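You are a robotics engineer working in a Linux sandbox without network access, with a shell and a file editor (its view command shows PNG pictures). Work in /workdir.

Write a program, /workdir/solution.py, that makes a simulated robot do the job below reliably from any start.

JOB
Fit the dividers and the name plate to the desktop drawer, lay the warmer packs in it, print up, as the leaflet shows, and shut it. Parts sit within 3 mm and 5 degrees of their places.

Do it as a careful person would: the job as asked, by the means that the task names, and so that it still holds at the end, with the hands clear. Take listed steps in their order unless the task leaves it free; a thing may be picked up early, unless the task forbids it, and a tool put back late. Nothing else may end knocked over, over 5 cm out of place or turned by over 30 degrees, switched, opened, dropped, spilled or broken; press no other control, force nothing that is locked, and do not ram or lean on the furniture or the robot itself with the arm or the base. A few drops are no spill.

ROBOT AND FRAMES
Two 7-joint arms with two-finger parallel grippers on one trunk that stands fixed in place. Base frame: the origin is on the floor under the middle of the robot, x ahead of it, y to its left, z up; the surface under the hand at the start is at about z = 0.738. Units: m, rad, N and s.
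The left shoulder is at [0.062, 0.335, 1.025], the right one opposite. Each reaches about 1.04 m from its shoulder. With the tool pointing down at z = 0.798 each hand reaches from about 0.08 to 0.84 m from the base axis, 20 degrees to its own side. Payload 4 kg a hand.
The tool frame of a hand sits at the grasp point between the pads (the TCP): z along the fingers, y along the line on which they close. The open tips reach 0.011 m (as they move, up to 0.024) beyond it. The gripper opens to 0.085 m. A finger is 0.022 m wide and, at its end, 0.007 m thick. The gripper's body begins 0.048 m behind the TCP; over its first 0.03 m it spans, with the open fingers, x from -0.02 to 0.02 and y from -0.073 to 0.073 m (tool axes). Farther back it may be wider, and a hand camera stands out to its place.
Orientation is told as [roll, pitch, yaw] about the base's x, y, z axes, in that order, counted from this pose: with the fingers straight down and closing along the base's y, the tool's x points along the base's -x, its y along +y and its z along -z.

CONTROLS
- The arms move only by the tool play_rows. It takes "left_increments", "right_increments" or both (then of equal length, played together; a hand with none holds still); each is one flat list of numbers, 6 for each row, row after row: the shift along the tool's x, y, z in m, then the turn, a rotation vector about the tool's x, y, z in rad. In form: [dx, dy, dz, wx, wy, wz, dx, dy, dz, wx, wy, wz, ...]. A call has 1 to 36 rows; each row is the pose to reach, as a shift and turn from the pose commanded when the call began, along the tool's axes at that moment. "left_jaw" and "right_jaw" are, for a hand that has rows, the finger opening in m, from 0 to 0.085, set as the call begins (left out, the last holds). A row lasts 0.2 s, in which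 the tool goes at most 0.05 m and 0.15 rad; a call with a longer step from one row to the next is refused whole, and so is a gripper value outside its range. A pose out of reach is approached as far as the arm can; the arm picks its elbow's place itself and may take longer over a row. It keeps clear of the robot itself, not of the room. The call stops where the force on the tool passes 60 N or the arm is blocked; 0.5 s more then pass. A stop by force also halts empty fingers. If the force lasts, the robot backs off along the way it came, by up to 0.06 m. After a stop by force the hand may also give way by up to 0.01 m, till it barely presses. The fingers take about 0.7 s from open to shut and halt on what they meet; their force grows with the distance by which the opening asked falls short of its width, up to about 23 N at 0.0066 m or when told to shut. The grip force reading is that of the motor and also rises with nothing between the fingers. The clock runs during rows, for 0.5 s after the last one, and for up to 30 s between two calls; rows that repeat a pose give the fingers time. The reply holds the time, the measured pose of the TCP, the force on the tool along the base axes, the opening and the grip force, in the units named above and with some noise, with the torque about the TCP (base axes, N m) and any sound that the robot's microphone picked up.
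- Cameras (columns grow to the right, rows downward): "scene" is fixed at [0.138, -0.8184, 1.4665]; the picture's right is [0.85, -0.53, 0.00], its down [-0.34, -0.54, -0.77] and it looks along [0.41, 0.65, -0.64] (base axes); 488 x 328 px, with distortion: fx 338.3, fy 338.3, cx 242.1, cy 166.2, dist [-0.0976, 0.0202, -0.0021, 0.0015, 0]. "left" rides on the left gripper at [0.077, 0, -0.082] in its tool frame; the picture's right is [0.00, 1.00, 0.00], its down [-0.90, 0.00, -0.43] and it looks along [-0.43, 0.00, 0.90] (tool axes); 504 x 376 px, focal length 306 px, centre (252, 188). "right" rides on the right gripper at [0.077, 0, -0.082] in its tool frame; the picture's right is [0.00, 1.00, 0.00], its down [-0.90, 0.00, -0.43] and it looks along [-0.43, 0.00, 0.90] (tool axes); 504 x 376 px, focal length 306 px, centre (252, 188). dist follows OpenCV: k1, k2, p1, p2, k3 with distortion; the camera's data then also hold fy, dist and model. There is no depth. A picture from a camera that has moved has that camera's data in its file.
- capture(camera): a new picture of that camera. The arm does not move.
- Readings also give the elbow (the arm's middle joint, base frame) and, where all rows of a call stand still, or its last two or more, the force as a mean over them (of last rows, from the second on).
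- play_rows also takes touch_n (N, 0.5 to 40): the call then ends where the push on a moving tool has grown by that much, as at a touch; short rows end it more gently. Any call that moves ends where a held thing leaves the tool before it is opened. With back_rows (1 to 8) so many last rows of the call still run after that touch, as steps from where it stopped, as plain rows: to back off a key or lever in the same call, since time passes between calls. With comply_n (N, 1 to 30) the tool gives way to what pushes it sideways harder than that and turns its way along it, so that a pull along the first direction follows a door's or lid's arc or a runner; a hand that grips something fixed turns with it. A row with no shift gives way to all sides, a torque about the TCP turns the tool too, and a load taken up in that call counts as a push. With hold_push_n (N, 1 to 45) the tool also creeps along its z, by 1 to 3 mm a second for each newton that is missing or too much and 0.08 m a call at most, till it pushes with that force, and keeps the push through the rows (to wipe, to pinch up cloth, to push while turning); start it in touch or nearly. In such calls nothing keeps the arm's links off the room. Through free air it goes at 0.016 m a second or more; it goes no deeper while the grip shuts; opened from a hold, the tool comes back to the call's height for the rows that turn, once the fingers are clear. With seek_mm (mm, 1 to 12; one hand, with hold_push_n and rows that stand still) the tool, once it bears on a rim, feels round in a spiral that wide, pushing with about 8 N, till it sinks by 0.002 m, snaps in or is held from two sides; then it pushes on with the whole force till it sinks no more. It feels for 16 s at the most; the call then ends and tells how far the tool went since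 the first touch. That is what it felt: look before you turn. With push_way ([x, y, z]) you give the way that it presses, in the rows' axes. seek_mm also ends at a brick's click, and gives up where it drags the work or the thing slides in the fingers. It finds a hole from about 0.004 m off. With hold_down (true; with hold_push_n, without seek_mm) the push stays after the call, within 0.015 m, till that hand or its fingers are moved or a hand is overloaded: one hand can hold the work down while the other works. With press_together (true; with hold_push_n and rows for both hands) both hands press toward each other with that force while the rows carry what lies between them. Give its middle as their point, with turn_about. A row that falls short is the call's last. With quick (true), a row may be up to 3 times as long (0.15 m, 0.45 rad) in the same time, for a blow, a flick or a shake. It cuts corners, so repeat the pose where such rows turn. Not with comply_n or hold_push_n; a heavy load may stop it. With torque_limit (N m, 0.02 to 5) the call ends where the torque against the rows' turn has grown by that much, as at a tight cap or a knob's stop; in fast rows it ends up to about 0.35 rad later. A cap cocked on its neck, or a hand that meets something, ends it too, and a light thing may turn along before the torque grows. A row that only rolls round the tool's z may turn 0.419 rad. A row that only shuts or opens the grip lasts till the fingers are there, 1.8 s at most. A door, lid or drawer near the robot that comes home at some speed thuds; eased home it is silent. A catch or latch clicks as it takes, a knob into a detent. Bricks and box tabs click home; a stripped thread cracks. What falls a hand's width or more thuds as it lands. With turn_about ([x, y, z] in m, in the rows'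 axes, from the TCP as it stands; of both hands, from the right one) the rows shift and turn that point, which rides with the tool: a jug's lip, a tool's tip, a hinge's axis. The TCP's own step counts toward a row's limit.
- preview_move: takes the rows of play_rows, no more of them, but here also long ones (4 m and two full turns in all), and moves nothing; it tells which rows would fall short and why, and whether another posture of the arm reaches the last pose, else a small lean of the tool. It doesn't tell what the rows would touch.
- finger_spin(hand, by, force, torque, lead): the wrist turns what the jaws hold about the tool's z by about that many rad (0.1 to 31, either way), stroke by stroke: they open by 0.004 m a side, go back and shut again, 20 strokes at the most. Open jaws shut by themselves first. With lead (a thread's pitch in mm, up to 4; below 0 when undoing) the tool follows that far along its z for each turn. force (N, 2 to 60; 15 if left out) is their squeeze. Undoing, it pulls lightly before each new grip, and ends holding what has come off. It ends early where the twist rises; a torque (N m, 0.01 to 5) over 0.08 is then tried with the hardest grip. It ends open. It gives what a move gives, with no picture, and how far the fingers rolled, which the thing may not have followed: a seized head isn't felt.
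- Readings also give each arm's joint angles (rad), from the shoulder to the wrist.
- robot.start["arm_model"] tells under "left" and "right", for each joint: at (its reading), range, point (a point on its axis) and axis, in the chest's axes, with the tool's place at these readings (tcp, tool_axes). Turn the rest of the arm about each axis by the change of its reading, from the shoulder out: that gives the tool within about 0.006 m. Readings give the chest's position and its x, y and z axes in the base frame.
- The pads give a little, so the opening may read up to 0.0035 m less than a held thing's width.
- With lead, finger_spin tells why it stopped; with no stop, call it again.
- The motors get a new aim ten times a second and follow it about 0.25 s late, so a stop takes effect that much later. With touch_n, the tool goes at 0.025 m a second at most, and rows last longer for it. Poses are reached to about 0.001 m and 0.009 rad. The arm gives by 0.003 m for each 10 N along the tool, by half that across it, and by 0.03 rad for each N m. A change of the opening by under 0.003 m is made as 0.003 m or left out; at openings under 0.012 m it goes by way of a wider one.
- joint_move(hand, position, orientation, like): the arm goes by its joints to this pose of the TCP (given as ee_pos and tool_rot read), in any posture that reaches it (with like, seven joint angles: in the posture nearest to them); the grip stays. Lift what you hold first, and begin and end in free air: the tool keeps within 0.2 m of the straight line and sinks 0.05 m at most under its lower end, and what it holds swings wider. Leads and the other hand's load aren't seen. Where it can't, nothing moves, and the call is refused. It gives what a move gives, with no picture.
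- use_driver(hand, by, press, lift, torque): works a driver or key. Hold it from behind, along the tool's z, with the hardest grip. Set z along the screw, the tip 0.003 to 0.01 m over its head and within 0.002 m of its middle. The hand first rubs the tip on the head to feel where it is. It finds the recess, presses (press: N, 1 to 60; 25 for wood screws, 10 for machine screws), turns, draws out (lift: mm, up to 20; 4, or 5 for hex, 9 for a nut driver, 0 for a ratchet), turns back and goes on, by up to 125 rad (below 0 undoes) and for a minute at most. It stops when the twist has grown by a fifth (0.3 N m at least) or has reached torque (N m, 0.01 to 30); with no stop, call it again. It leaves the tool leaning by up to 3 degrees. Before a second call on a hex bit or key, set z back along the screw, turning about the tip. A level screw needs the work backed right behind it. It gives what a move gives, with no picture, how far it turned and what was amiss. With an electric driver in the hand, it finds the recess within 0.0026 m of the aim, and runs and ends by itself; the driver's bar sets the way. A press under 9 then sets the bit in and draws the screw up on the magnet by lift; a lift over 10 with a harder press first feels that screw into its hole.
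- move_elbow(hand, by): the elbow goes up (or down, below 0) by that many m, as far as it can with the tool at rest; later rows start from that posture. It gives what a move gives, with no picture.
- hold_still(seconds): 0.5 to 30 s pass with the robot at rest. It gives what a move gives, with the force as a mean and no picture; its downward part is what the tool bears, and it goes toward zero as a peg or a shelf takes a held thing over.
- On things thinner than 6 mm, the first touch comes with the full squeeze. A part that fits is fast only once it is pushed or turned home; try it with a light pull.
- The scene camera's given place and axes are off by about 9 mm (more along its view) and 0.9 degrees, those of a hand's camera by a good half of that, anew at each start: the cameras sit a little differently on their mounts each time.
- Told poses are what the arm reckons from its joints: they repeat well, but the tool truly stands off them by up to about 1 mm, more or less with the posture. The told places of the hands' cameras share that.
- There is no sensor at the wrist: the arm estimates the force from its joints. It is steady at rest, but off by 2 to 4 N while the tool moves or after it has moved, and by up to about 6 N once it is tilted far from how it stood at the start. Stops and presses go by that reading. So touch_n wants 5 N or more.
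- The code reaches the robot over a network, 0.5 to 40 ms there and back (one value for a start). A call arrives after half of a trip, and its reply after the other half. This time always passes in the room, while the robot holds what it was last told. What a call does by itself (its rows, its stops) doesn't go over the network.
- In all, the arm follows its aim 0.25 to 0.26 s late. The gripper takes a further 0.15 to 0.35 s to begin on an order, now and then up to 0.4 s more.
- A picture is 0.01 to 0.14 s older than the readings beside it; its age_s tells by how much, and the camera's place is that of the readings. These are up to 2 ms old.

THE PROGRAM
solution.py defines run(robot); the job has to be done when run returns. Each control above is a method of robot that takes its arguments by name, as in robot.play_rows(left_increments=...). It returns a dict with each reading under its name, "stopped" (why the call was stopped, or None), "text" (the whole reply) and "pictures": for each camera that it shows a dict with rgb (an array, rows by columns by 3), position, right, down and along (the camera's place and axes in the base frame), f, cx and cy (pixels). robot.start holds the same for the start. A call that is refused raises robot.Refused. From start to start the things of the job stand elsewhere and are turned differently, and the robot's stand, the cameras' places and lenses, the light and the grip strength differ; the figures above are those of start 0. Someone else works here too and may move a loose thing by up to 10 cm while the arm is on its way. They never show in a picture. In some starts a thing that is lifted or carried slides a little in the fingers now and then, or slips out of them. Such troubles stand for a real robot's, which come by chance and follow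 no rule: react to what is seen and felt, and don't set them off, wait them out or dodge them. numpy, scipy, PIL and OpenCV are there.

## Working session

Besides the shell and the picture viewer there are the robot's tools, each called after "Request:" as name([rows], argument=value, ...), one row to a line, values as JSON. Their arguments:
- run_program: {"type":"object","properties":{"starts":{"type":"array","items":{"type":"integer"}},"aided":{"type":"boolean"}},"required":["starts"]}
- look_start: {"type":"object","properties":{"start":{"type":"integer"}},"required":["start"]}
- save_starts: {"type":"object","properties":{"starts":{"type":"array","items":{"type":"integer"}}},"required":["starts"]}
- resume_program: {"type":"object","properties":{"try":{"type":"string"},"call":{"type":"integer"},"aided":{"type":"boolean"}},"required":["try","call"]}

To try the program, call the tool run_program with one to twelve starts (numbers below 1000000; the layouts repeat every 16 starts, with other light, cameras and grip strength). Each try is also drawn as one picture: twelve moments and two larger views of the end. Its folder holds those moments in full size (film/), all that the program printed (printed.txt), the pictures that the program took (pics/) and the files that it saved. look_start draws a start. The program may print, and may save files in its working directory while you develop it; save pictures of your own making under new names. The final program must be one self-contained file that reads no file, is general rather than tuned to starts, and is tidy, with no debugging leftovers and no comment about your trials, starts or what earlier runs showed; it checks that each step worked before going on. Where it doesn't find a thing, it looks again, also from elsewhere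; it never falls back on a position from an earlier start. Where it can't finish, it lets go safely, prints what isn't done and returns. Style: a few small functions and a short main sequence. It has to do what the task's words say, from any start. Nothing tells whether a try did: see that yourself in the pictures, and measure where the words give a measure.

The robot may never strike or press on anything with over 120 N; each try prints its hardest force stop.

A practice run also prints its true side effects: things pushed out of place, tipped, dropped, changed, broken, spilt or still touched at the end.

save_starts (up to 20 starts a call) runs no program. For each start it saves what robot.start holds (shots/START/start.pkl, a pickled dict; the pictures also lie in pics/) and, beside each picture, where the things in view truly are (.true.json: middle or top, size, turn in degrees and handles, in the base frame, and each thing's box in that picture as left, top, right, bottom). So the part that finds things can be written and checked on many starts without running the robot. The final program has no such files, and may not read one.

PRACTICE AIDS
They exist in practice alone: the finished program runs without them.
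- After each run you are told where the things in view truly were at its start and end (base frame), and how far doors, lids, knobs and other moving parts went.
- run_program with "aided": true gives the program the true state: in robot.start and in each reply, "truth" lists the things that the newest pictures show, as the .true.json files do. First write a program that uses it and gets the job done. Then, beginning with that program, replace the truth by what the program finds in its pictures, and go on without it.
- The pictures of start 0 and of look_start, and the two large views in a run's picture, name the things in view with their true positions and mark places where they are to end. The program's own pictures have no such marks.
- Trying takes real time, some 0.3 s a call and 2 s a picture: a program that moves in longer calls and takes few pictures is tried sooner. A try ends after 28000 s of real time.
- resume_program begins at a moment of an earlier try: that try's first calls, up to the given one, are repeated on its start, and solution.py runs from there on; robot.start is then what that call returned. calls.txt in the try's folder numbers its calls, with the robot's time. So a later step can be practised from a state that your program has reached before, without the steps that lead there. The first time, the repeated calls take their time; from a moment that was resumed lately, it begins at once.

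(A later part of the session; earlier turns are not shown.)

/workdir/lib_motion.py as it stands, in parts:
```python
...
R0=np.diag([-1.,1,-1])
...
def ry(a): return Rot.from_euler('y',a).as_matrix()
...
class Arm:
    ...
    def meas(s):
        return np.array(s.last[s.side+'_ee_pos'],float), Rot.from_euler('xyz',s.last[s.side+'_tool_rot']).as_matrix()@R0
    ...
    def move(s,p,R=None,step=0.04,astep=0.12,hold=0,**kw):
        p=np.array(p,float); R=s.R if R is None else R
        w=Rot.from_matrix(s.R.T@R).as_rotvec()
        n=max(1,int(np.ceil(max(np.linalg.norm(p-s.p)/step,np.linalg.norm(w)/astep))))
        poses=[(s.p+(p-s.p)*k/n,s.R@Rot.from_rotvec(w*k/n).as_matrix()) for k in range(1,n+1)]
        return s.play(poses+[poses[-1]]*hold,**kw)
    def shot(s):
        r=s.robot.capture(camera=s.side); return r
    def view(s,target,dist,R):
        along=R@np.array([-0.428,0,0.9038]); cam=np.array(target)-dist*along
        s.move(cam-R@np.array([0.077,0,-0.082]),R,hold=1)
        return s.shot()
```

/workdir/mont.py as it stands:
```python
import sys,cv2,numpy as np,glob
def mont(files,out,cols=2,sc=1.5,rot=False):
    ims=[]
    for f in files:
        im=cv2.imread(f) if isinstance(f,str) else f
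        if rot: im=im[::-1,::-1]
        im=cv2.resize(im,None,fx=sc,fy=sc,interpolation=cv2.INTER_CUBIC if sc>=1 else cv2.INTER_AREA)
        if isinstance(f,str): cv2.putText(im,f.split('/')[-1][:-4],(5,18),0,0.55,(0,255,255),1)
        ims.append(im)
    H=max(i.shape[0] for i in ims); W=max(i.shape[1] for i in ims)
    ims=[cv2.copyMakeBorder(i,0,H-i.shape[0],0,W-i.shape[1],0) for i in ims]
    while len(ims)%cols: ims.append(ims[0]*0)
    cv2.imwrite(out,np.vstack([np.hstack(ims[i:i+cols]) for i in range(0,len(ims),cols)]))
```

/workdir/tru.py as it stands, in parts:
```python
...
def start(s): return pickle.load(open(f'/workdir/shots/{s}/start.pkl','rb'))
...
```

```bash
cd /workdir && cat > meas.py <<'EOF'
"""dev tool: parametric box model fitted to edges in many views"""
import pickle,numpy as np,cv2
from scipy.optimize import least_squares
from scipy.spatial.transform import Rotation as Rot
from mont import mont
def rz(a): return Rot.from_euler('z',a).as_matrix()
def campose(s,p):
    Rc=np.array([s['right'],s['down'],s['along']]).T
    return s['position']+Rc@[p['c0'],p['c1'],p['c2']], Rc@Rot.from_rotvec([p['w0'],p['w1'],p['w2']]).as_matrix()
def proj(s,p,X,i=None):
    C,Rc=campose(s,p); o=np.array([p['X'],p['Y'],p['Z']]); R=rz(p['A'])@Rot.from_rotvec([p.get('TX',0),p.get('TY',0),0]).as_matrix()
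    q=(X@R.T+o-C)@Rc; u=q[:,:2]/np.maximum(q[:,2:],1e-3); u=u*(1+p.get('k1',0)*(u**2).sum(1,keepdims=True).clip(0,2))
    return u*s['f']*(1+p.get('df',0))+[s['cx']-.5,s['cy']-.5], R.T@(C-o)
def inside(B,X): return ((X[:,None]>B[None,:,0])&(X[:,None]<B[None,:,1])).all(2)
def samples(B,mat,step=0.003):
    idx=[];fr=[];ax=[]
    for i,b in enumerate(B):
        for a in range(3):
            n=max(1,int(round((b[1,a]-b[0,a])/step))); u,v=[k for k in range(3) if k!=a]
            for cu in (0,1):
                for cv in (0,1):
                    f=np.zeros((n,3)); f[:,a]=(np.arange(n)+.5)/n; f[:,u]=cu; f[:,v]=cv
                    X=b[0]+f*(b[1]-b[0]); q=[]
                    for su,sv in ((1,1),(1,-1),(-1,-1),(-1,1)):
                        Y=X.copy(); Y[:,u]+=su*2e-5; Y[:,v]+=sv*2e-5; q.append((inside(B,Y)*mat).max(1))
                    flat=((q[0]==q[1])&(q[2]==q[3]))|((q[0]==q[3])&(q[1]==q[2]))
                    ok=~flat&(np.min(q,0)==0)
                    idx+=[i]*ok.sum(); fr+=list(f[ok]); ax+=[a]*ok.sum()
    idx,fr,ax=np.array(idx),np.array(fr),np.array(ax)
    return idx,fr,ax
def visible(B,X,C):
    d=(C-X)[:,None]; d=np.where(abs(d)<1e-9,1e-9,d)
    t0=(B[None,:,0]+1e-5-X[:,None])/d; t1=(B[None,:,1]-1e-5-X[:,None])/d
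    a=np.minimum(t0,t1).max(2); b=np.maximum(t0,t1).min(2)
    return ~((b>np.maximum(a,0))&(a<1)).any(1)
def fingermask():
    m=np.zeros((376,504),np.uint8)
    L=np.array([[100,228],[140,228],[150,285],[105,376],[0,376],[0,325]])
    cv2.fillPoly(m,[L,np.array([[503-x,y] for x,y in L])],1); return m
def fit(S,model,P,fixed=(),radii=(5,3,2,1.5,1.5),out=None,prior={},mask=None,step=0.003):
    P=dict(P); FM=fingermask() if mask is None else mask
    ims=[cv2.GaussianBlur(s['rgb'].astype(np.float32),(0,0),0.6) for s in S]
    for rad in radii:
        B,mat=model(P); idx,fr,ax=samples(B,mat,step); X=B[idx,0]+fr*(B[idx,1]-B[idx,0]); obs=[]
        for s,im in zip(S,ims):
            uv,C=proj(s,P,X); uv2,_=proj(s,P,X+np.eye(3)[ax]*1e-4); t=uv2-uv; ln=np.linalg.norm(t,axis=1); t/=ln[:,None]+1e-12
            ok=(uv>6).all(1)&(uv<[498,370]).all(1); k=np.where(ok)[0]; k=k[FM[uv[k,1].astype(int),uv[k,0].astype(int)]==0]; k=k[visible(B,X[k],C)]
            if not len(k): obs.append((k,np.zeros((0,2)),np.zeros((0,2)),np.zeros(0))); continue
            n=t[k][:,::-1]*[1,-1]
            d=uv[k][None]-uv[k][:,None]; dn=abs((d*n[:,None]).sum(2)); dt=abs((d*t[k][:,None]).sum(2))
            crowd=((dn>0.3)&(dn<3.0)&(dt<np.maximum(2,ln[k][:,None]*step*6000))).any(1)
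            k=k[~crowd]; n=n[~crowd]
            o=np.arange(-rad-1.5,rad+1.6,.5); w=np.arange(-2,3)
            G=uv[k][:,None,None]+o[None,:,None,None]*n[:,None,None]+w[None,None,:,None]*t[k][:,None,None]
            pr=cv2.remap(im,G.reshape(len(k),-1,2).astype(np.float32),None,cv2.INTER_CUBIC).reshape(len(k),len(o),len(w),3).mean(2)
            g=np.linalg.norm(pr[:,4:]-pr[:,:-4],axis=2); o=o[2:-2]
            pk=(g[:,1:-1]>=g[:,:-2])&(g[:,1:-1]>g[:,2:]); sc=pk*g[:,1:-1]*np.exp(-.5*(o[1:-1]/rad)**2); j=sc.argmax(1)+1; r=np.arange(len(k))
            a,b,c=g[r,j-1],g[r,j],g[r,j+1]; off=o[j]+.5*.5*(a-c)/(a-2*b+c-1e-9); good=sc.max(1)>5
            obs.append((k[good],(uv[k]+off[:,None]*n)[good],n[good],np.minimum(b[good]/20,1)))
        K=[k for k in P if k not in fixed]; Pp=dict(P)
        def res(v):
            p=dict(P); p.update(zip(K,v)); B,_=model(p); X=B[idx,0]+fr*(B[idx,1]-B[idx,0])
            return np.concatenate([((proj(s,p,X[k])[0]-q)*n).sum(1)*w for s,(k,q,n,w) in zip(S,obs)]+[[(p[k]-Pp[k])/0.01 for k in K]])
        o=least_squares(res,[P[k] for k in K],loss='cauchy',f_scale=0.3,x_scale=0.001,max_nfev=15); P.update(zip(K,o.x))
        print(rad,len(o.fun),'med',np.median(abs(o.fun)).round(3))
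    print({k:round(float(v)*1000,2) for k,v in P.items()})
    B,_=model(P); X=B[idx,0]+fr*(B[idx,1]-B[idx,0]); outs=[]
    for s,(k,q,n,w) in zip(S,obs):
        im=cv2.resize(np.clip(s['rgb'][:,:,::-1]*1.4,0,255).astype(np.uint8),None,fx=3,fy=3,interpolation=cv2.INTER_CUBIC); uv,C=proj(s,P,X); e=abs(((uv[k]-q)*n).sum(1))
        for u in uv[visible(B,X,C)&(abs(uv)<1000).all(1)]: cv2.circle(im,tuple(np.round((u+.5)*3-.5).astype(int).tolist()),1,(255,128,0),-1)
        for u,ee in zip(uv[k],e): cv2.circle(im,tuple(np.round((u+.5)*3-.5).astype(int).tolist()),1,(0,255,0) if ee<.5 else (0,0,255),-1)
        outs.append(im)
    return P,outs
def box(x0,x1,y0,y1,z0,z1): return [[min(x0,x1),min(y0,y1),z0],[max(x0,x1),max(y0,y1),z1]]
def drawer(p):
    globals().update({k:v for k,v in p.items() if k not in 'XYZA'}); B=[];M=[]
    def add(m,*a): B.append(box(*a)); M.append(m)
    add(1,-hx,hx,-hy,hy,-.005,0)
    for s in (1,-1):
        add(1,fx+ft,hx+tb,s*hy,s*(hy+t),-.005,h)
        for u in (1,-1):
            add(3,u*g0,u*g1,s*hy,s*(hy-gd),0,gh)
            for y in (-gy,0,gy): add(3,s*hx,s*(hx-gd),y+u*g0,y+u*g1,0,gh)
        add(4,kx,kx+kl,ky+s*kw,ky+s*ki,kb,kt); add(4,kx+kl,fx,ky+s*kw,ky+s*ks,kb,kt)
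        add(5,ux,ux+.215,s*uy,s*(uy-ut),uh-.072,uh-ut)
    add(4,kx,fx,ky-kw,ky+kw,kb,kf)
    add(1,hx,hx+tb,-hy,hy,-.005,h); add(1,fx+ft,-hx,-hy,hy,-.005,h)
    add(2,fx,fx+ft,-fy,fy,fb,fh)
    add(5,ux,ux+.215,-uy,uy,uh-ut,uh)
    return np.array(B),np.array(M)
PD={'X': 0.5202, 'Y': 0.0672, 'Z': 0.7598, 'A': 0.2519,'TX':0,'TY':0, 'hx': 0.0945, 'hy': 0.1797, 't': 0.0064,'tb':0.0064, 'h': 0.0326, 'fx': -0.1138, 'ft': 0.0107, 'fh': 0.0499, 'fb': -0.0129, 'fy': 0.1966, 'ux': 0.098, 'uh': 0.0511, 'c0': 0.0012, 'c1': 0.0045, 'c2': 0.0045, 'w0': -0.0017, 'w1': -0.0057, 'w2': -0.0073, 'ky': -0.1197, 'kw': 0.0337, 'kx': -0.1207, 'kt': 0.0291, 'kb': 0.0034,
 'kl':.002,'ki':.026,'ks':.031,'kf':.006,'uy':.2,'ut':.008,'g0':.0025,'g1':.0062,'gd':.004,'gh':.03,'gy':.09,'df':0,'k1':0}
if __name__=='__main__':
    S=[s['pictures']['left'] for s in pickle.load(open('runs/005_start4/ex1.pkl','rb'))][:12]
    P,o=fit(S,drawer,PD,fixed=('df','k1'))
    mont([o[0],o[7],o[4],o[10]],'my/a.png',2,0.62)
    P,o=fit(S,drawer,P,radii=(1.5,1.5))
EOF
time python3 meas.py
```

```text
5 7293 med 0.3
3 6977 med 0.254
2 6822 med 0.247
1.5 6685 med 0.238
1.5 6674 med 0.238
{'X': 519.83, 'Y': 66.94, 'Z': 757.99, 'A': 250.06, 'TX': 0.88, 'TY': 1.98, 'hx': 95.15, 'hy': 179.82, 't': 6.78, 'tb': 6.42, 'h': 33.97, 'fx': -113.89, 'ft': 11.26, 'fh': 51.88, 'fb': -11.37, 'fy': 197.28, 'ux': 98.2, 'uh': 54.79, 'c0': 1.24, 'c1': 3.79, 'c2': 3.37, 'w0': -5.6, 'w1': -4.73, 'w2': -5.53, 'ky': -119.78, 'kw': 34.16, 'kx': -120.28, 'kt': 29.79, 'kb': 4.11, 'kl': 1.5, 'ki': 26.5, 'ks': 31.3, 'kf': 7.89, 'uy': 199.71, 'ut': 9.63, 'g0': 2.59, 'g1': 5.63, 'gd': 4.67, 'gh': 31.13, 'gy': 90.16, 'df': 0.0, 'k1': 0.0}
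1.5 6675 med 0.236
1.5 6667 med 0.237
{'X': 519.82, 'Y': 66.94, 'Z': 758.04, 'A': 250.04, 'TX': 0.87, 'TY': 1.92, 'hx': 95.14, 'hy': 179.8, 't': 6.76, 'tb': 6.42, 'h': 33.96, 'fx': -113.89, 'ft': 11.27, 'fh': 51.83, 'fb': -11.33, 'fy': 197.21, 'ux': 98.19, 'uh': 54.76, 'c0': 1.23, 'c1': 3.85, 'c2': 3.67, 'w0': -5.43, 'w1': -4.71, 'w2': -5.53, 'ky': -119.79, 'kw': 34.11, 'kx': -120.23, 'kt': 30.09, 'kb': 4.11, 'kl': 1.51, 'ki': 26.5, 'ks': 31.22, 'kf': 7.89, 'uy': 199.74, 'ut': 9.62, 'g0': 2.57, 'g1': 5.63, 'gd': 4.65, 'gh': 31.14, 'gy': 90.17, 'df': -0.84, 'k1': -1.67}
real	0m11.593s
user	0m15.442s
sys	0m0.694s
```

View /workdir/my/a.png

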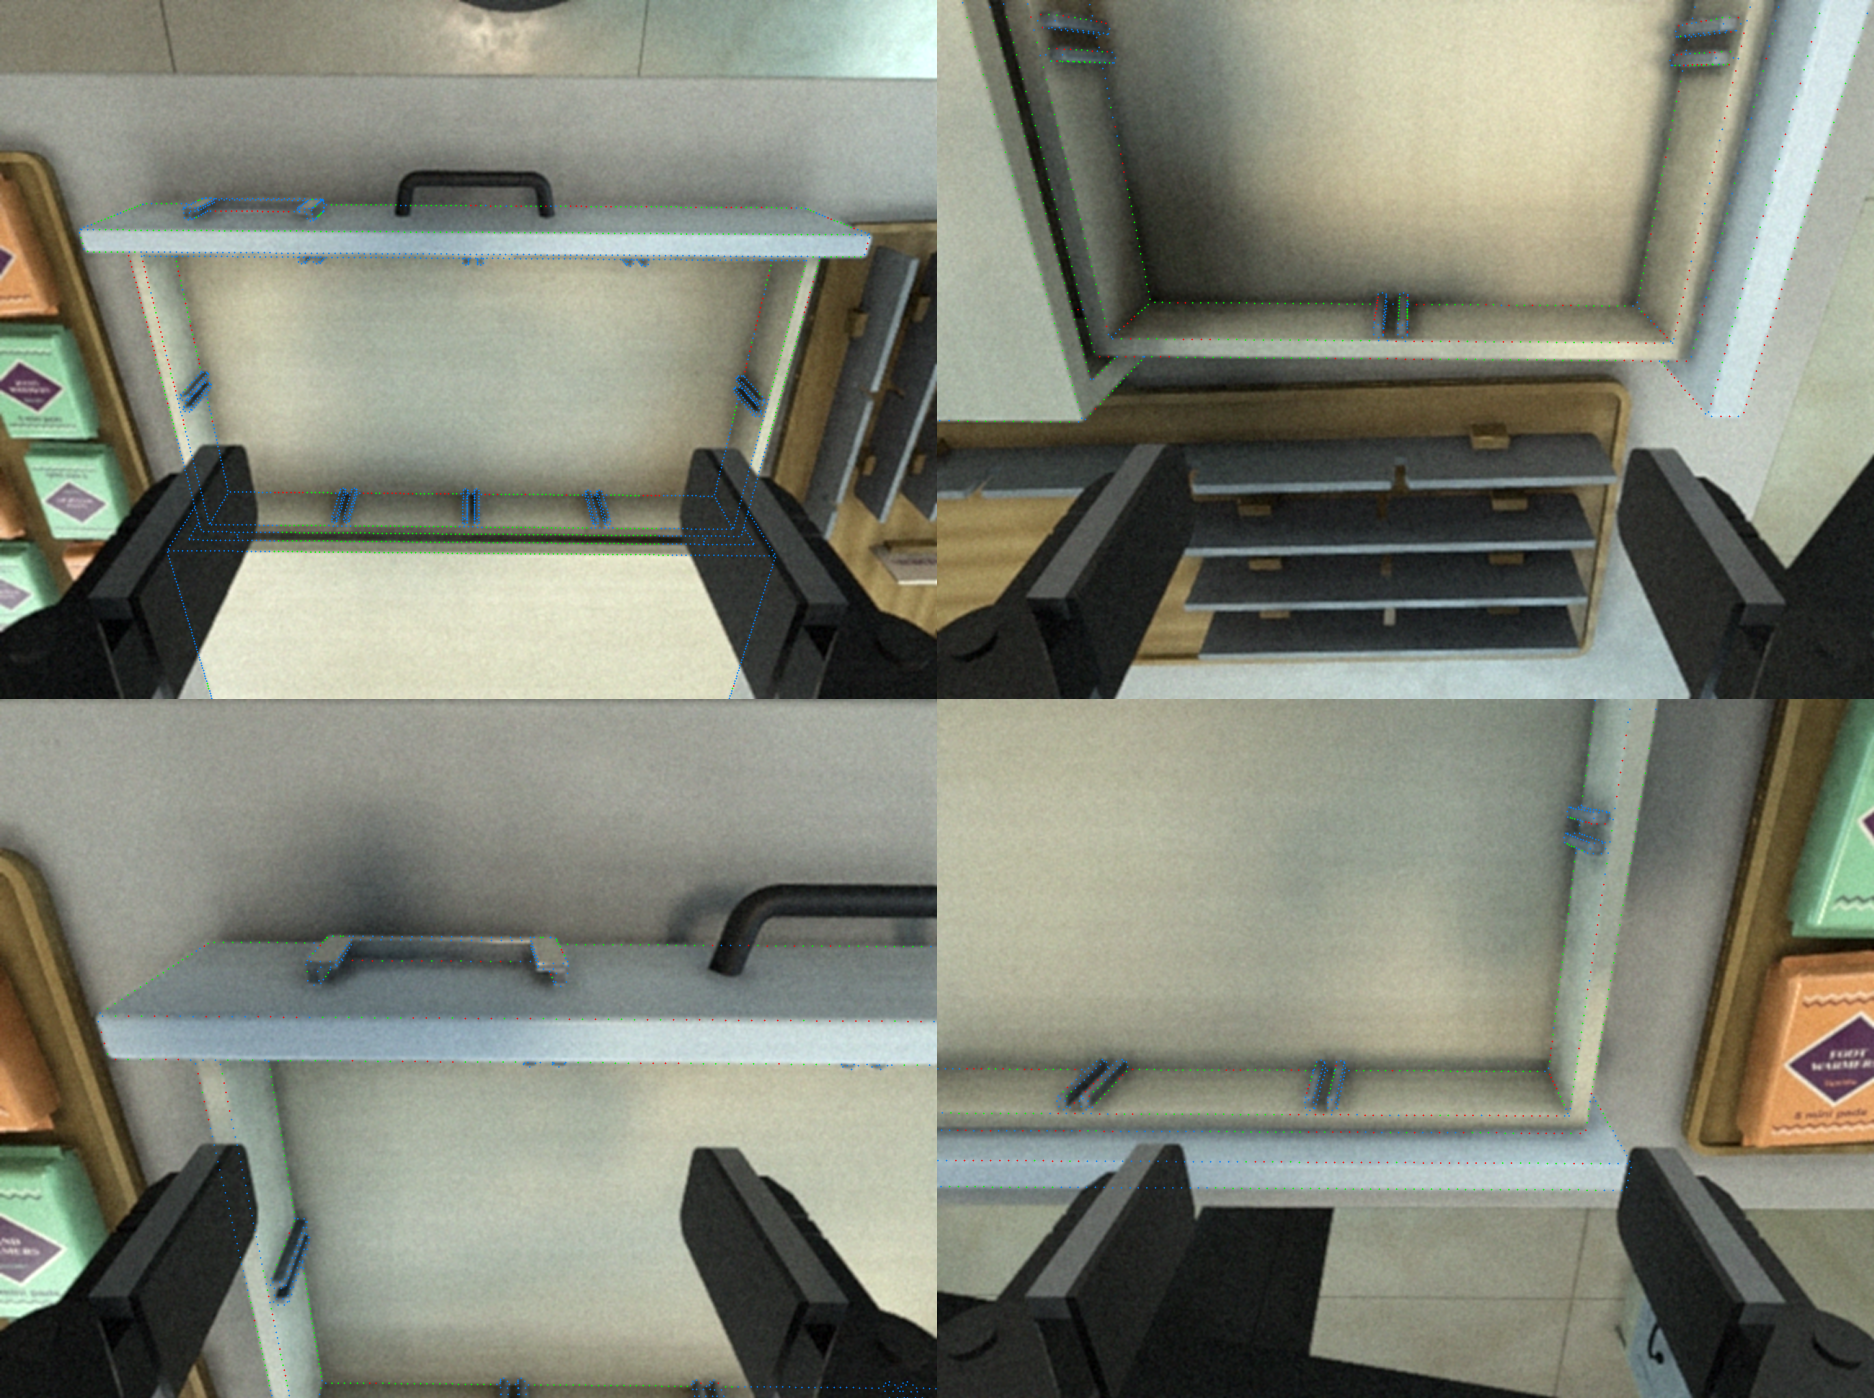

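```bash
cd /workdir && cat > ex2.py <<'EOF'
def settle(A,p,R,n=4):
    for k in range(n):
        pm,Rm=A.meas(); w=Rot.from_matrix(R@Rm.T).as_rotvec()
        print('  settle',np.round((p-pm)*1000,1),np.round(w*1000,1))
        A.move(A.p+p-pm,Rot.from_rotvec(w).as_matrix()@A.R)
def run(robot):
    T={t['name']:t for t in robot.start['truth']}
    L=Arm(robot,'left'); Rr=Arm(robot,'right')
    d=T['desktop drawer']; a=np.arctan2(-d['axis'][1],-d['axis'][0]); D=rz(a); c=np.array(d['centre'])+D@[0.035,0,-0.009]
    shots=[]
    # right fingers seen from the left camera
    Rr.move([0.45,-0.15,0.95],rz(np.pi/2)@R0,jaw=0.056)
    L.move([0.45,0.15,1.0],rz(np.pi*.75)@R0)
    L.move([0.45,0.15,1.0],rz(np.pi*1.5)@R0)
    V=rz(np.pi*1.5)@ry(-1.05)@R0
    shots.append(L.view([0.45,-0.15,0.97],0.2,V))
    for j in (0.085,0.02,0.0):
        Rr.move(Rr.p,jaw=j,hold=2); shots.append(L.shot())
    L.move([0.45,0.15,1.0],rz(np.pi*1.5)@R0)
    Rr.move([0.45,-0.4,1.0])
    p=c+D@[-0.08,0,0.1]; R=D@rz(np.pi/2)@R0
    L.move(p,D@rz(np.pi)@R0)
    L.move(p,R,jaw=0); settle(L,p,R)
    p=c+D@[-0.085,0,0.065]
    L.move(p,R); settle(L,p,R)
    for k in range(13):
        r=L.move(L.p+D@[-0.003,0,0]); 
        if abs(r['left_ft_force'][0])>25: break
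    print(r['text'])
    L.move(L.p+D@[0.01,0,0]); L.move(L.p+[0,0,0.05],jaw=0.085)
    r=L.shot(); T={t['name']:t for t in r['truth']}; d=T['desktop drawer'];print(d); c=np.array(d['centre'])+D@[0.035,0,-0.009]
    shots.append(L.view(c+D@np.array([0.0,0.18,0.02]),0.15,D@rz(np.pi/2)@ry(-0.3)@R0))
    L.move(L.p+[0,0,0.06])
    L.move(c+D@[-0.15,-0.12,0.12],D@R0)
    shots.append(L.view(c+D@np.array([-0.117,-0.12,0.03]),0.135,D@ry(-0.5)@R0))
    L.move(c+D@[-0.15,-0.12,0.12],D@R0)
    L.move(c+D@[-0.045,-0.12,0.075],D@R0,hold=1); shots.append(L.shot())
    L.move(c+D@[-0.08,-0.12,0.075],D@R0,hold=1); shots.append(L.shot())
    pickle.dump(shots,open('ex2.pkl','wb'))
EOF
cat lib_motion.py ex2.py > solution.py
```

```text
(no output)
```

Request:
run_program(starts=[7], aided=true)

```text
start 7: the program ran to its end; ended at 60 s after 51 calls; force stops 0; side effects: none; picture: runs/006_start7/film.png
truly, at the start (base frame, m): long divider middle [0.586, 0.401, 0.764], turned 11.0 degrees; short divider middle [0.501, 0.42, 0.764], turned 11.0 degrees; short divider middle [0.495, 0.455, 0.764], turned 11.0 degrees; short divider middle [0.489, 0.489, 0.764], turned 11.0 degrees; name plate middle [0.639, 0.502, 0.766], turned -79.0 degrees; foot warmer pack middle [0.504, -0.173, 0.758], turned -82.0 degrees; foot warmer pack middle [0.604, -0.251, 0.758], turned -83.0 degrees; foot warmer pack middle [0.696, -0.243, 0.758], turned 98.0 degrees; foot warmer pack middle [0.779, -0.146, 0.758], turned -81.0 degrees; hand warmer pack middle [0.513, -0.26, 0.758], turned -89.0 degrees; hand warmer pack middle [0.596, -0.164, 0.758], turned 93.0 degrees; hand warmer pack middle [0.687, -0.155, 0.758], turned -88.0 degrees; hand warmer pack middle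 [0.787, -0.234, 0.758], turned -87.0 degrees; desktop drawer middle [0.555, 0.117, 0.77], slid to 0.1763 (shut 0.0, open 0.2); divider tray middle [0.575, 0.459, 0.751], turned -79.0 degrees; desktop drawer unit middle [0.771, 0.139, 0.778], turned -84.0 degrees
truly, at the end (base frame, m): long divider middle [0.586, 0.401, 0.764], turned 11.0 degrees; short divider middle [0.501, 0.42, 0.764], turned 11.0 degrees; short divider middle [0.495, 0.455, 0.764], turned 11.0 degrees; short divider middle [0.489, 0.489, 0.764], turned 11.0 degrees; name plate middle [0.639, 0.502, 0.766], turned -79.0 degrees; foot warmer pack middle [0.504, -0.173, 0.758], turned -82.0 degrees; foot warmer pack middle [0.604, -0.251, 0.758], turned -83.0 degrees; foot warmer pack middle [0.696, -0.243, 0.758], turned 98.0 degrees; foot warmer pack middle [0.779, -0.146, 0.758], turned -81.0 degrees; hand warmer pack middle [0.513, -0.26, 0.758], turned -89.0 degrees; hand warmer pack middle [0.596, -0.164, 0.758], turned 93.0 degrees; hand warmer pack middle [0.687, -0.155, 0.758], turned -88.0 degrees; hand warmer pack middle [0.787, -0.234, 0.758], turned -87.0 degrees; desktop drawer middle [0.531, 0.115, 0.77], slid to 0.2 (shut 0.0, open 0.2); warmer tray middle [0.646, -0.203, 0.747], turned -85.0 degrees; desktop drawer unit middle [0.771, 0.139, 0.778], turned -84.0 degrees
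truly, parts that move: desktop drawer slides from 0 (shut) to 200 (open) mm: 176.3 at the start, 176.3 to 200 on the way, 200 at the end
ot: [-0.019, 0.002, 1.672]
left_ft_force: [15.0, 1.5, -2.2]
left_torque: [-0.12, -0.09, -0.1]
left_opening: 0.0
left_grasp_force: 20.7
left_joint angles: [0.216, 0.679, -0.426, 1.738, 0.387, 0.791, 0.639]
left_elbow: [0.3171, 0.2799, 1.3539]
right_ee_pos: [0.4475, -0.1602, 0.9551]
right_tool_rot: [-0.003, -0.002, 1.524]
right_ft_force: [0.3, 0.0, 0.4]
right_torque: [0.0, 0.23, -0.1]
right_opening: 0.0
right_grasp_force: 20.4
right_joint angles: [-0.225, 1.37, -2.096, 1.7, 1.276, 2.049, 3.065]
right_elbow: [0.4571, -0.437, 1.1141]
left joints allow a turn about the tool's z of: [2.967, -5.061]
chest position: [0.0004, 0.0002, 1.0249]
chest axes: [[1.0, 0.0, -0.0003], [0.0, 1.0, 0.0], [0.0003, 0.0, 1.0]]
err [-6.5 -1.1 -0.7] 0.0147 [0.211, 0.695, -0.431, 1.716, 0.38, 0.815, 0.653] [0.7, -0.5, 0.7]
time: 46.8
left_ee_pos: [0.4762, 0.1086, 0.8262]
left_tool_rot: [-0.002, -0.002, 1.67]
left_ft_force: [0.7, -0.5, 0.7]
left_torque: [0.02, 0.0, 0.05]
left_opening: 0.0
left_grasp_force: 21.1
left_joint angles: [0.211, 0.695, -0.431, 1.716, 0.38, 0.815, 0.653]
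left_elbow: [0.323, 0.28, 1.3501]
right_ee_pos: [0.4472, -0.1603, 0.9552]
right_tool_rot: [-0.003, -0.002, 1.524]
right_ft_force: [0.2, 0.1, 0.4]
right_torque: [0.01, 0.23, -0.09]
right_opening: 0.0
right_grasp_force: 21.1
right_joint angles: [-0.225, 1.37, -2.096, 1.7, 1.276, 2.049, 3.065]
right_elbow: [0.4571, -0.437, 1.1141]
left joints allow a turn about the tool's z of: [2.967, -4.887]
chest position: [0.0001, 0.0002, 1.0249]
chest axes: [[1.0, 0.0, 0.0], [0.0, 1.0, 0.0], [0.0, 0.0, 1.0]]
err [0.  0.9 0.4] 0.0022 [0.182, 0.618, -0.471, 1.665, 0.332, 0.941, 0.696] [0.7, -0.2, -1.1]
{'name': 'desktop drawer', 'centre': [0.531, 0.115, 0.77], 'handles': [[0.432, 0.105, 0.778]], 'moves': 'slides', 'axis': [-0.99, -0.1, 0.0], 'now': 0.2, 'shut_open': [0.0, 0.2]}
err [ 0.4  0.8 -0.7] 0.0088 [0.073, 0.752, -0.284, 1.559, 0.545, 1.052, 0.855] [0.0, -0.6, -0.5]
err [ 0.5  1.2 -0.8] 0.0057 [0.056, 0.665, -0.312, 1.501, 0.501, 1.18, 0.92] [0.8, -0.7, -1.2]
err [ 0.1 -0.5 -0.3] 0.004 [0.29, 0.777, -0.813, 1.525, 0.606, 1.103, 1.805] [0.9, -0.2, -1.3]
err [-0.1  0.6 -0.3] 0.0064 [0.644, 0.703, -0.459, 1.854, 1.194, 0.787, 1.115] [0.6, 0.5, -0.7]
err [0.5 0.3 0.4] 0.004 [0.29, 0.778, -0.812, 1.52, 0.602, 1.11, 1.812] [1.2, -0.4, -0.8]
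err [ 0.8  1.  -1.1] 0.006 [0.258, 0.97, -0.754, 1.258, 0.658, 1.164, 1.998] [0.4, 0.7, -1.1]
err [ 0.3  0.6 -0.3] 0.0039 [0.269, 0.92, -0.756, 1.375, 0.656, 1.107, 1.922] [2.1, 0.4, 0.0]
```

```bash
cd /workdir && grep -av "^left_\|^right_\|^chest\|^time" runs/006_start7/printed.txt | cut -c1-260 | sed -E 's/\[-?[0-9.]+(, -?[0-9.]+){6}\]//' | head -70; python3 -c "
from mont import *
f=sorted(glob.glob('runs/006_start7/pics/*left.png'))
f=[x for x in f if '000' not in x]; print(len(f))
mont([cv2.imread(x)[::-1,::-1][60:320,110:400] for x in f[:4]],'my/a.png',4,1.6)
mont([cv2.imread(x)[0:250,100:400] for x in f[5:]],'my/b.png',2,2.6)
"
```

```text
err [-1.3  0.8  2.8] 0.0452  [-0.2, 0.8, 1.5]
right hand out of reach, approached as far as the arm can: row 14 (row 14: joint 6, 7 at its end (1 is at the shoulder); short by 0.003 m and 0.052 rad)
right joints allow a turn about the tool's z of: [6.283, 0.0]
err [ 0.2  0.5 -0.7] 0.0027  [-0.1, -0.4, -0.7]
err [-0.4 -0.3  0.4] 0.0047  [0.4, -0.5, -0.8]
err [-0.2  0.2  0. ] 0.007  [-0.7, -0.5, -0.9]
err [-0.1  0.2  0.1] 0.0036  [-0.2, 0.0, 1.2]
err [-0.1  0.2  0.1] 0.0036  [-0.3, 0.0, 1.2]
err [-0.1  0.2  0.1] 0.0036  [-0.2, 0.0, 1.2]
err [0.4 0.4 0.4] 0.0027  [0.6, -0.6, 0.1]
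err [ -2.7 239.3 -44.7] 0.0036  [0.8, -0.1, 0.3]
right hand out of reach, approached as far as the arm can: row 1 (row 1: joint 6, 7 at its end (1 is at the shoulder); short by 0.025 m and 0.0 rad)
right joints allow a turn about the tool's z of: [6.283, 0.0]
err [0.2 0.  0. ] 0.0062  [0.3, -0.8, -0.2]
err [-0.3  0.6  0.1] 0.0046  [0.8, 0.5, -1.3]
  settle [ 0.3 -0.6 -0.1] [-3.  -0.3  3.5]
err [-0.3  0.3  0.5] 0.0067  [1.3, 0.2, -0.8]
  settle [-0.1  0.3 -0.4] [-3.  -0.3 -0.5]
err [0.2 0.5 0.6] 0.0033  [0.6, 0.0, -1.8]
  settle [-0.5 -0.1 -0.1] [ 6.8  2.7 -0.5]
err [-0.2  0.7  0.4] 0.0034  [0.9, 0.4, -0.6]
  settle [ 0.4 -0.2  0.2] [-3.  -0.3 -0.5]
err [-0.4 -0.4  0.2] 0.0055  [1.6, 0.6, -1.0]
err [-0.8  0.2  0.1] 0.003  [0.0, 0.0, -1.3]
  settle [ 0.8 -0.2 -0.1] [-3.  -0.3 -0.5]
err [ 0.2 -0.4  0.3] 0.0051  [-0.2, 0.6, -1.5]
  settle [-0.9  0.6 -0.2] [-2.  -0.2 -0.5]
err [0.2 0.4 0.3] 0.0033  [0.2, 0.0, -0.4]
  settle [-0.  -0.7  0. ] [ 6.8  2.7 -0.5]
err [0.2 0.3 0.2] 0.0029  [0.4, -0.5, -1.2]
  settle [0.1 0.1 0.1] [-2.  -0.2 -0.5]
err [ 0.1  0.2 -0.1] 0.0039  [0.5, -0.6, -1.1]
err [-0.2  0.  -0.1] 0.0052  [0.4, 0.4, -0.7]
err [ 0.3 -0.1  0.2] 0.0069  [1.8, 0.3, -1.0]
err [0.1 0.4 0. ] 0.0052  [2.8, 0.5, -1.0]
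err [0.4 0.5 0.3] 0.0052  [2.3, 0.6, -0.8]
err [0.6 0.5 0.4] 0.0052  [2.4, 0.3, -0.5]
err [0.2 0.3 0.3] 0.0052  [2.5, 0.2, -0.4]
err [-0.2  0.2  0.6] 0.0052  [3.0, 0.4, -0.8]
err [0.  0.2 0.5] 0.0052  [2.6, 0.6, -1.3]
err [0.3 0.2 0.6] 0.0052  [2.3, 1.2, -0.5]
err [0.9 0.2 0.6] 0.0052  [3.0, 1.4, -0.5]
err [3.7 0.5 0.7] 0.0113  [8.6, 0.1, -0.7]
err [6.5 0.9 1.1] 0.0183  [12.5, 0.9, -2.3]
left joints allow a turn about the tool's z of: [2.967, -5.061]
err [2.4 0.1 1.1] 0.003  [15.0, 1.5, -2.2]
left joints allow a turn about the tool's z of: [2.967, -5.061]
err [-6.5 -1.1 -0.7] 0.0147  [0.7, -0.5, 0.7]
left joints allow a turn about the tool's z of: [2.967, -4.887]
err [0.  0.9 0.4] 0.0022  [0.7, -0.2, -1.1]
{'name': 'desktop drawer', 'centre': [0.531, 0.115, 0.77], 'handles': [[0.432, 0.105, 0.778]], 'moves': 'slides', 'axis': [-0.99, -0.1, 0.0], 'now': 0.2, 'shut_open': [0.0, 0.2]}
err [ 0.4  0.8 -0.7] 0.0088  [0.0, -0.6, -0.5]
err [ 0.5  1.2 -0.8] 0.0057  [0.8, -0.7, -1.2]
err [ 0.1 -0.5 -0.3] 0.004  [0.9, -0.2, -1.3]
err [-0.1  0.6 -0.3] 0.0064  [0.6, 0.5, -0.7]
err [0.5 0.3 0.4] 0.004  [1.2, -0.4, -0.8]
err [ 0.8  1.  -1.1] 0.006  [0.4, 0.7, -1.1]
err [ 0.3  0.6 -0.3] 0.0039  [2.1, 0.4, 0.0]
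9
```

View /workdir/my/a.png

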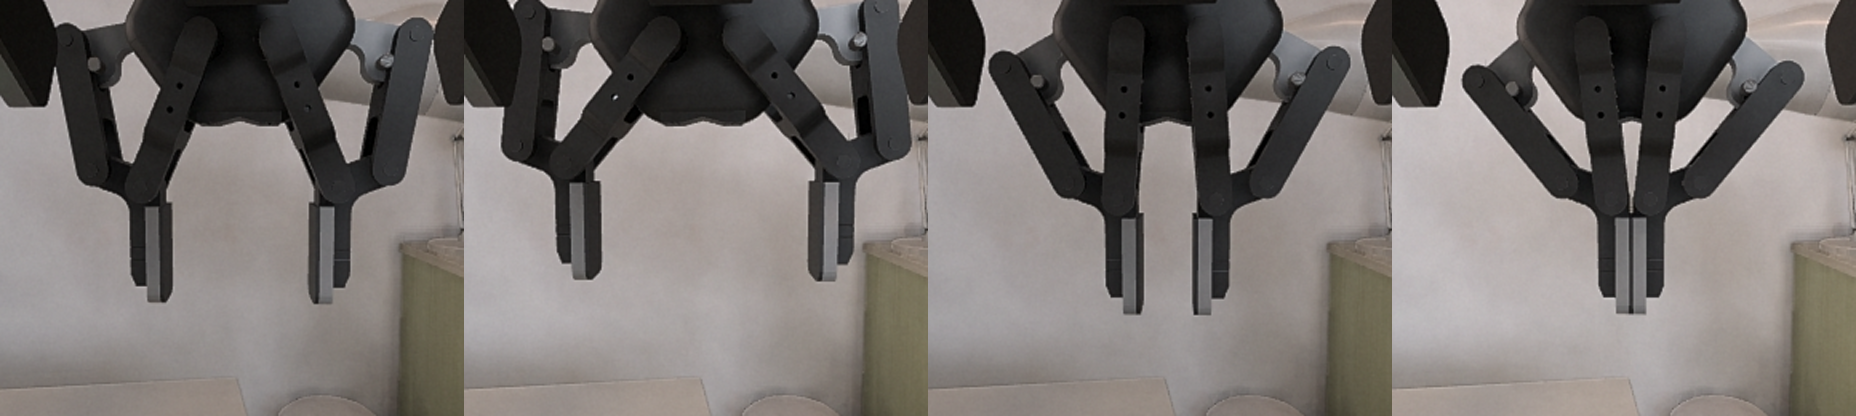

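View /workdir/my/b.png

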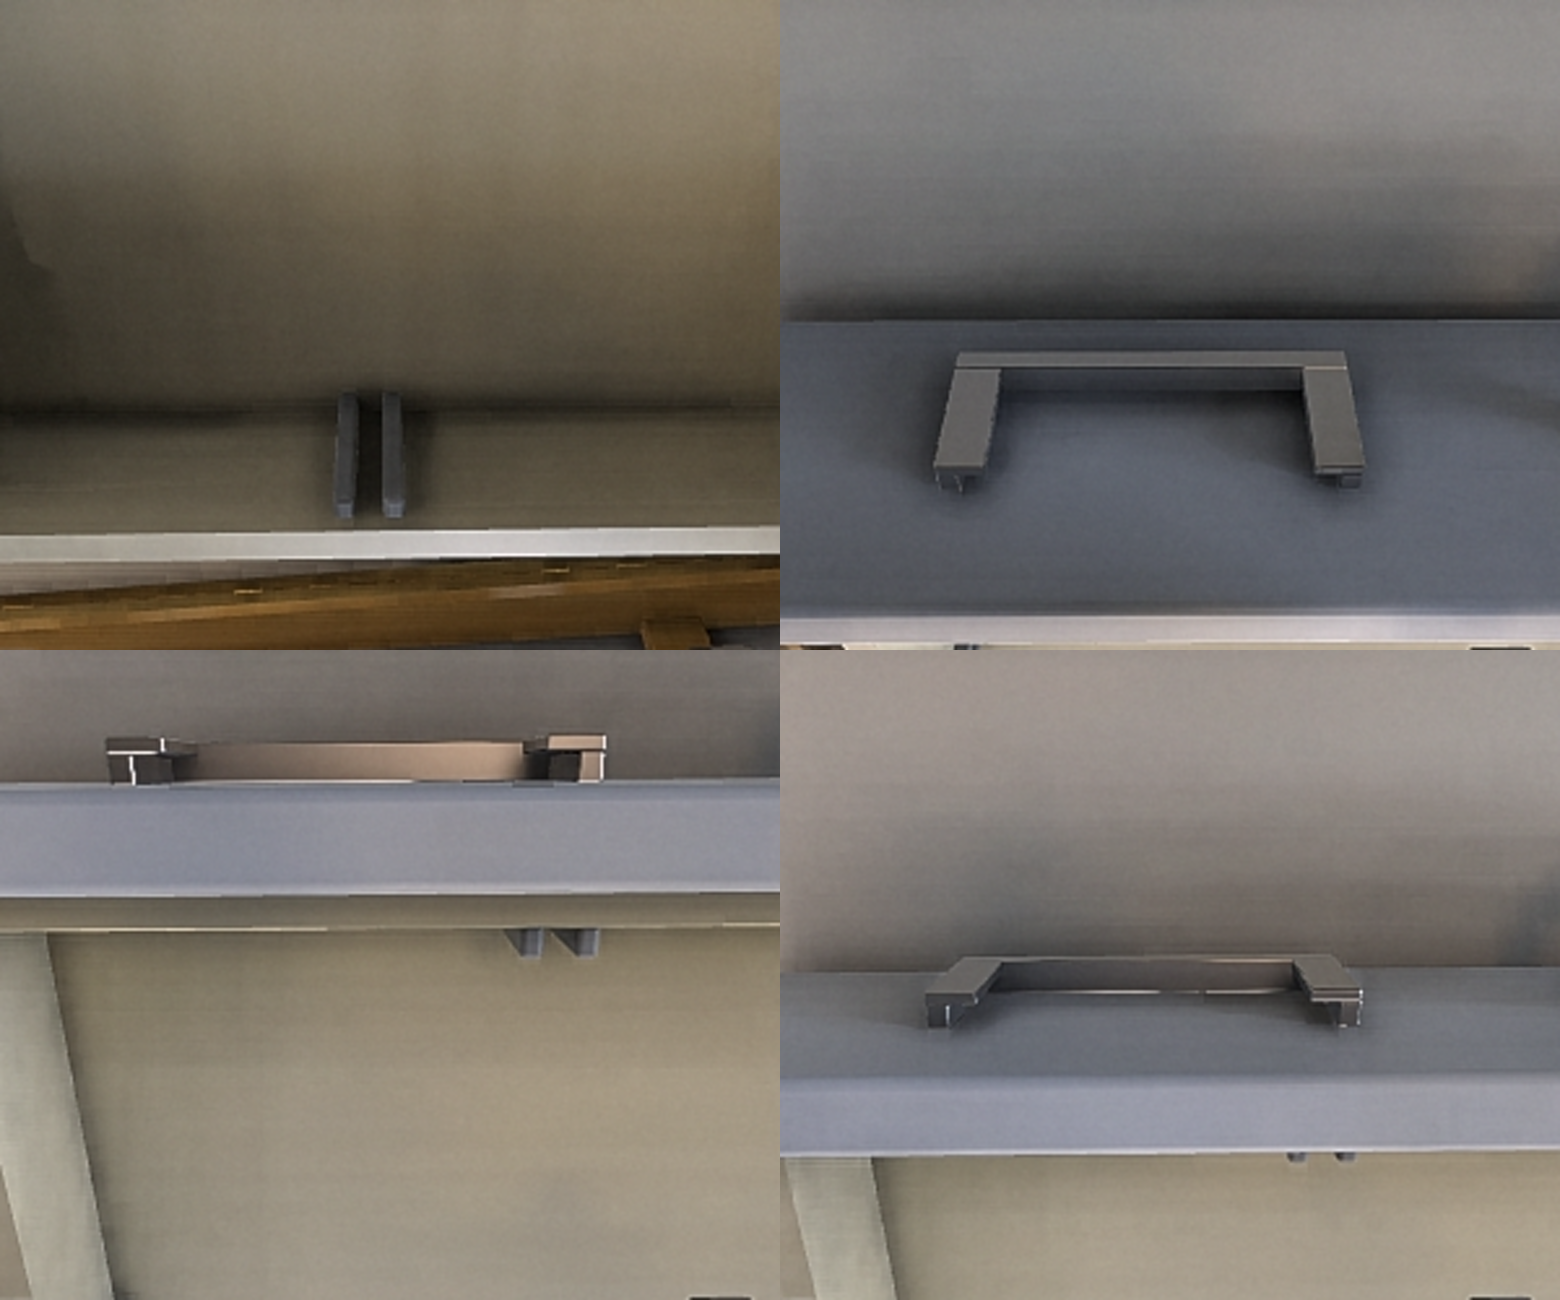

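```bash
cd /workdir && cat > ex3.py <<'EOF'
def run(robot):
    L=Arm(robot,'left'); log=[]
    L.move([0.5,0.1,0.9],rz(1.7)@R0); p0,Rs=L.p.copy(),L.R.copy()
    def go(tag,d,**kw):
        d=np.atleast_2d(d)*1e-3; rows=[]
        for r in d:
            p=p0+Rs@r[:3]; R=Rs@Rot.from_rotvec(r[3:]).as_matrix()
            rows+=list(L.R.T@(p-L.p))+list(Rot.from_matrix(L.R.T@R).as_rotvec())
        L.last=robot.play_rows(left_increments=[float(x) for x in rows],**kw); L.p,L.R=p,R
        pm,Rm=L.meas()
        log.append((tag,d[-1]*1e3,np.r_[Rs.T@(pm-p0),Rot.from_matrix(Rs.T@Rm).as_rotvec()]*1e3,L.last['left_joint angles'],pm))
    z=np.zeros(6); E=np.eye(6)
    for k in range(3): go('still',z)
    for k in list(range(1,11))+list(range(9,-1,-1)): go('x',E[0]*k*0.25)
    for k in list(range(1,11))+list(range(9,-1,-1)): go('wz',E[5]*k*2)
    for k in list(range(1,8)): go('wy',E[4]*k*2)
    for k in range(4): go('back',[[0,0,-5,0,0,30],[0,0,-5,0,0,30],z])
    for k in range(6): go('backx',[[0,0,-5,0,0,30],[0,0,-5,0,0,30],E[0]*.25*k+E[5]*2*k])
    for k in range(4): go('backz',[[0,0,-5,0,0,0],z])
    for k in range(4): go('touch',[[0,0,-5,0,0,0],z],touch_n=8)
    pickle.dump(log,open('ex3.pkl','wb'))
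EOF
cat lib_motion.py ex3.py > solution.py
```

```text
(no output)
```

Request:
run_program(starts=[7])

```text
start 7: the program ran to its end; ended at 58 s after 69 calls; force stops 0; side effects: none; picture: runs/007_start7/film.png
truly, at the start (base frame, m): long divider middle [0.586, 0.401, 0.764], turned 11.0 degrees; short divider middle [0.501, 0.42, 0.764], turned 11.0 degrees; short divider middle [0.495, 0.455, 0.764], turned 11.0 degrees; short divider middle [0.489, 0.489, 0.764], turned 11.0 degrees; name plate middle [0.639, 0.502, 0.766], turned -79.0 degrees; foot warmer pack middle [0.504, -0.173, 0.758], turned -82.0 degrees; foot warmer pack middle [0.604, -0.251, 0.758], turned -83.0 degrees; foot warmer pack middle [0.696, -0.243, 0.758], turned 98.0 degrees; foot warmer pack middle [0.779, -0.146, 0.758], turned -81.0 degrees; hand warmer pack middle [0.513, -0.26, 0.758], turned -89.0 degrees; hand warmer pack middle [0.596, -0.164, 0.758], turned 93.0 degrees; hand warmer pack middle [0.687, -0.155, 0.758], turned -88.0 degrees; hand warmer pack middle [0.787, -0.234, 0.758], turned -87.0 degrees; desktop drawer middle [0.555, 0.117, 0.77], slid to 0.1763 (shut 0.0, open 0.2); divider tray middle [0.575, 0.459, 0.751], turned -79.0 degrees; desktop drawer unit middle [0.771, 0.139, 0.778], turned -84.0 degrees
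truly, at the end (base frame, m): long divider middle [0.586, 0.401, 0.764], turned 11.0 degrees; short divider middle [0.501, 0.42, 0.764], turned 11.0 degrees; short divider middle [0.495, 0.455, 0.764], turned 11.0 degrees; short divider middle [0.489, 0.489, 0.764], turned 11.0 degrees; name plate middle [0.639, 0.502, 0.766], turned -79.0 degrees; foot warmer pack middle [0.504, -0.173, 0.758], turned -82.0 degrees; foot warmer pack middle [0.604, -0.251, 0.758], turned -83.0 degrees; foot warmer pack middle [0.696, -0.243, 0.758], turned 98.0 degrees; foot warmer pack middle [0.779, -0.146, 0.758], turned -81.0 degrees; hand warmer pack middle [0.513, -0.26, 0.758], turned -89.0 degrees; hand warmer pack middle [0.596, -0.164, 0.758], turned 93.0 degrees; hand warmer pack middle [0.687, -0.155, 0.758], turned -88.0 degrees; hand warmer pack middle [0.787, -0.234, 0.758], turned -87.0 degrees; desktop drawer middle [0.555, 0.117, 0.77], slid to 0.1763 (shut 0.0, open 0.2); desktop drawer unit middle [0.771, 0.139, 0.778], turned -84.0 degrees; warmer tray middle [0.646, -0.203, 0.747], turned -85.0 degrees
truly, parts that move: desktop drawer slides from 0 (shut) to 200 (open) mm: 176.3 at the start, 176.3 to 176.3 on the way, 176.3 at the end
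err [-0.1 -0.3  0. ] 0.0062 [0.391, 0.592, -0.145, 1.541, 0.098, 1.021, 0.881] [0.2, -0.4, -0.6]
```

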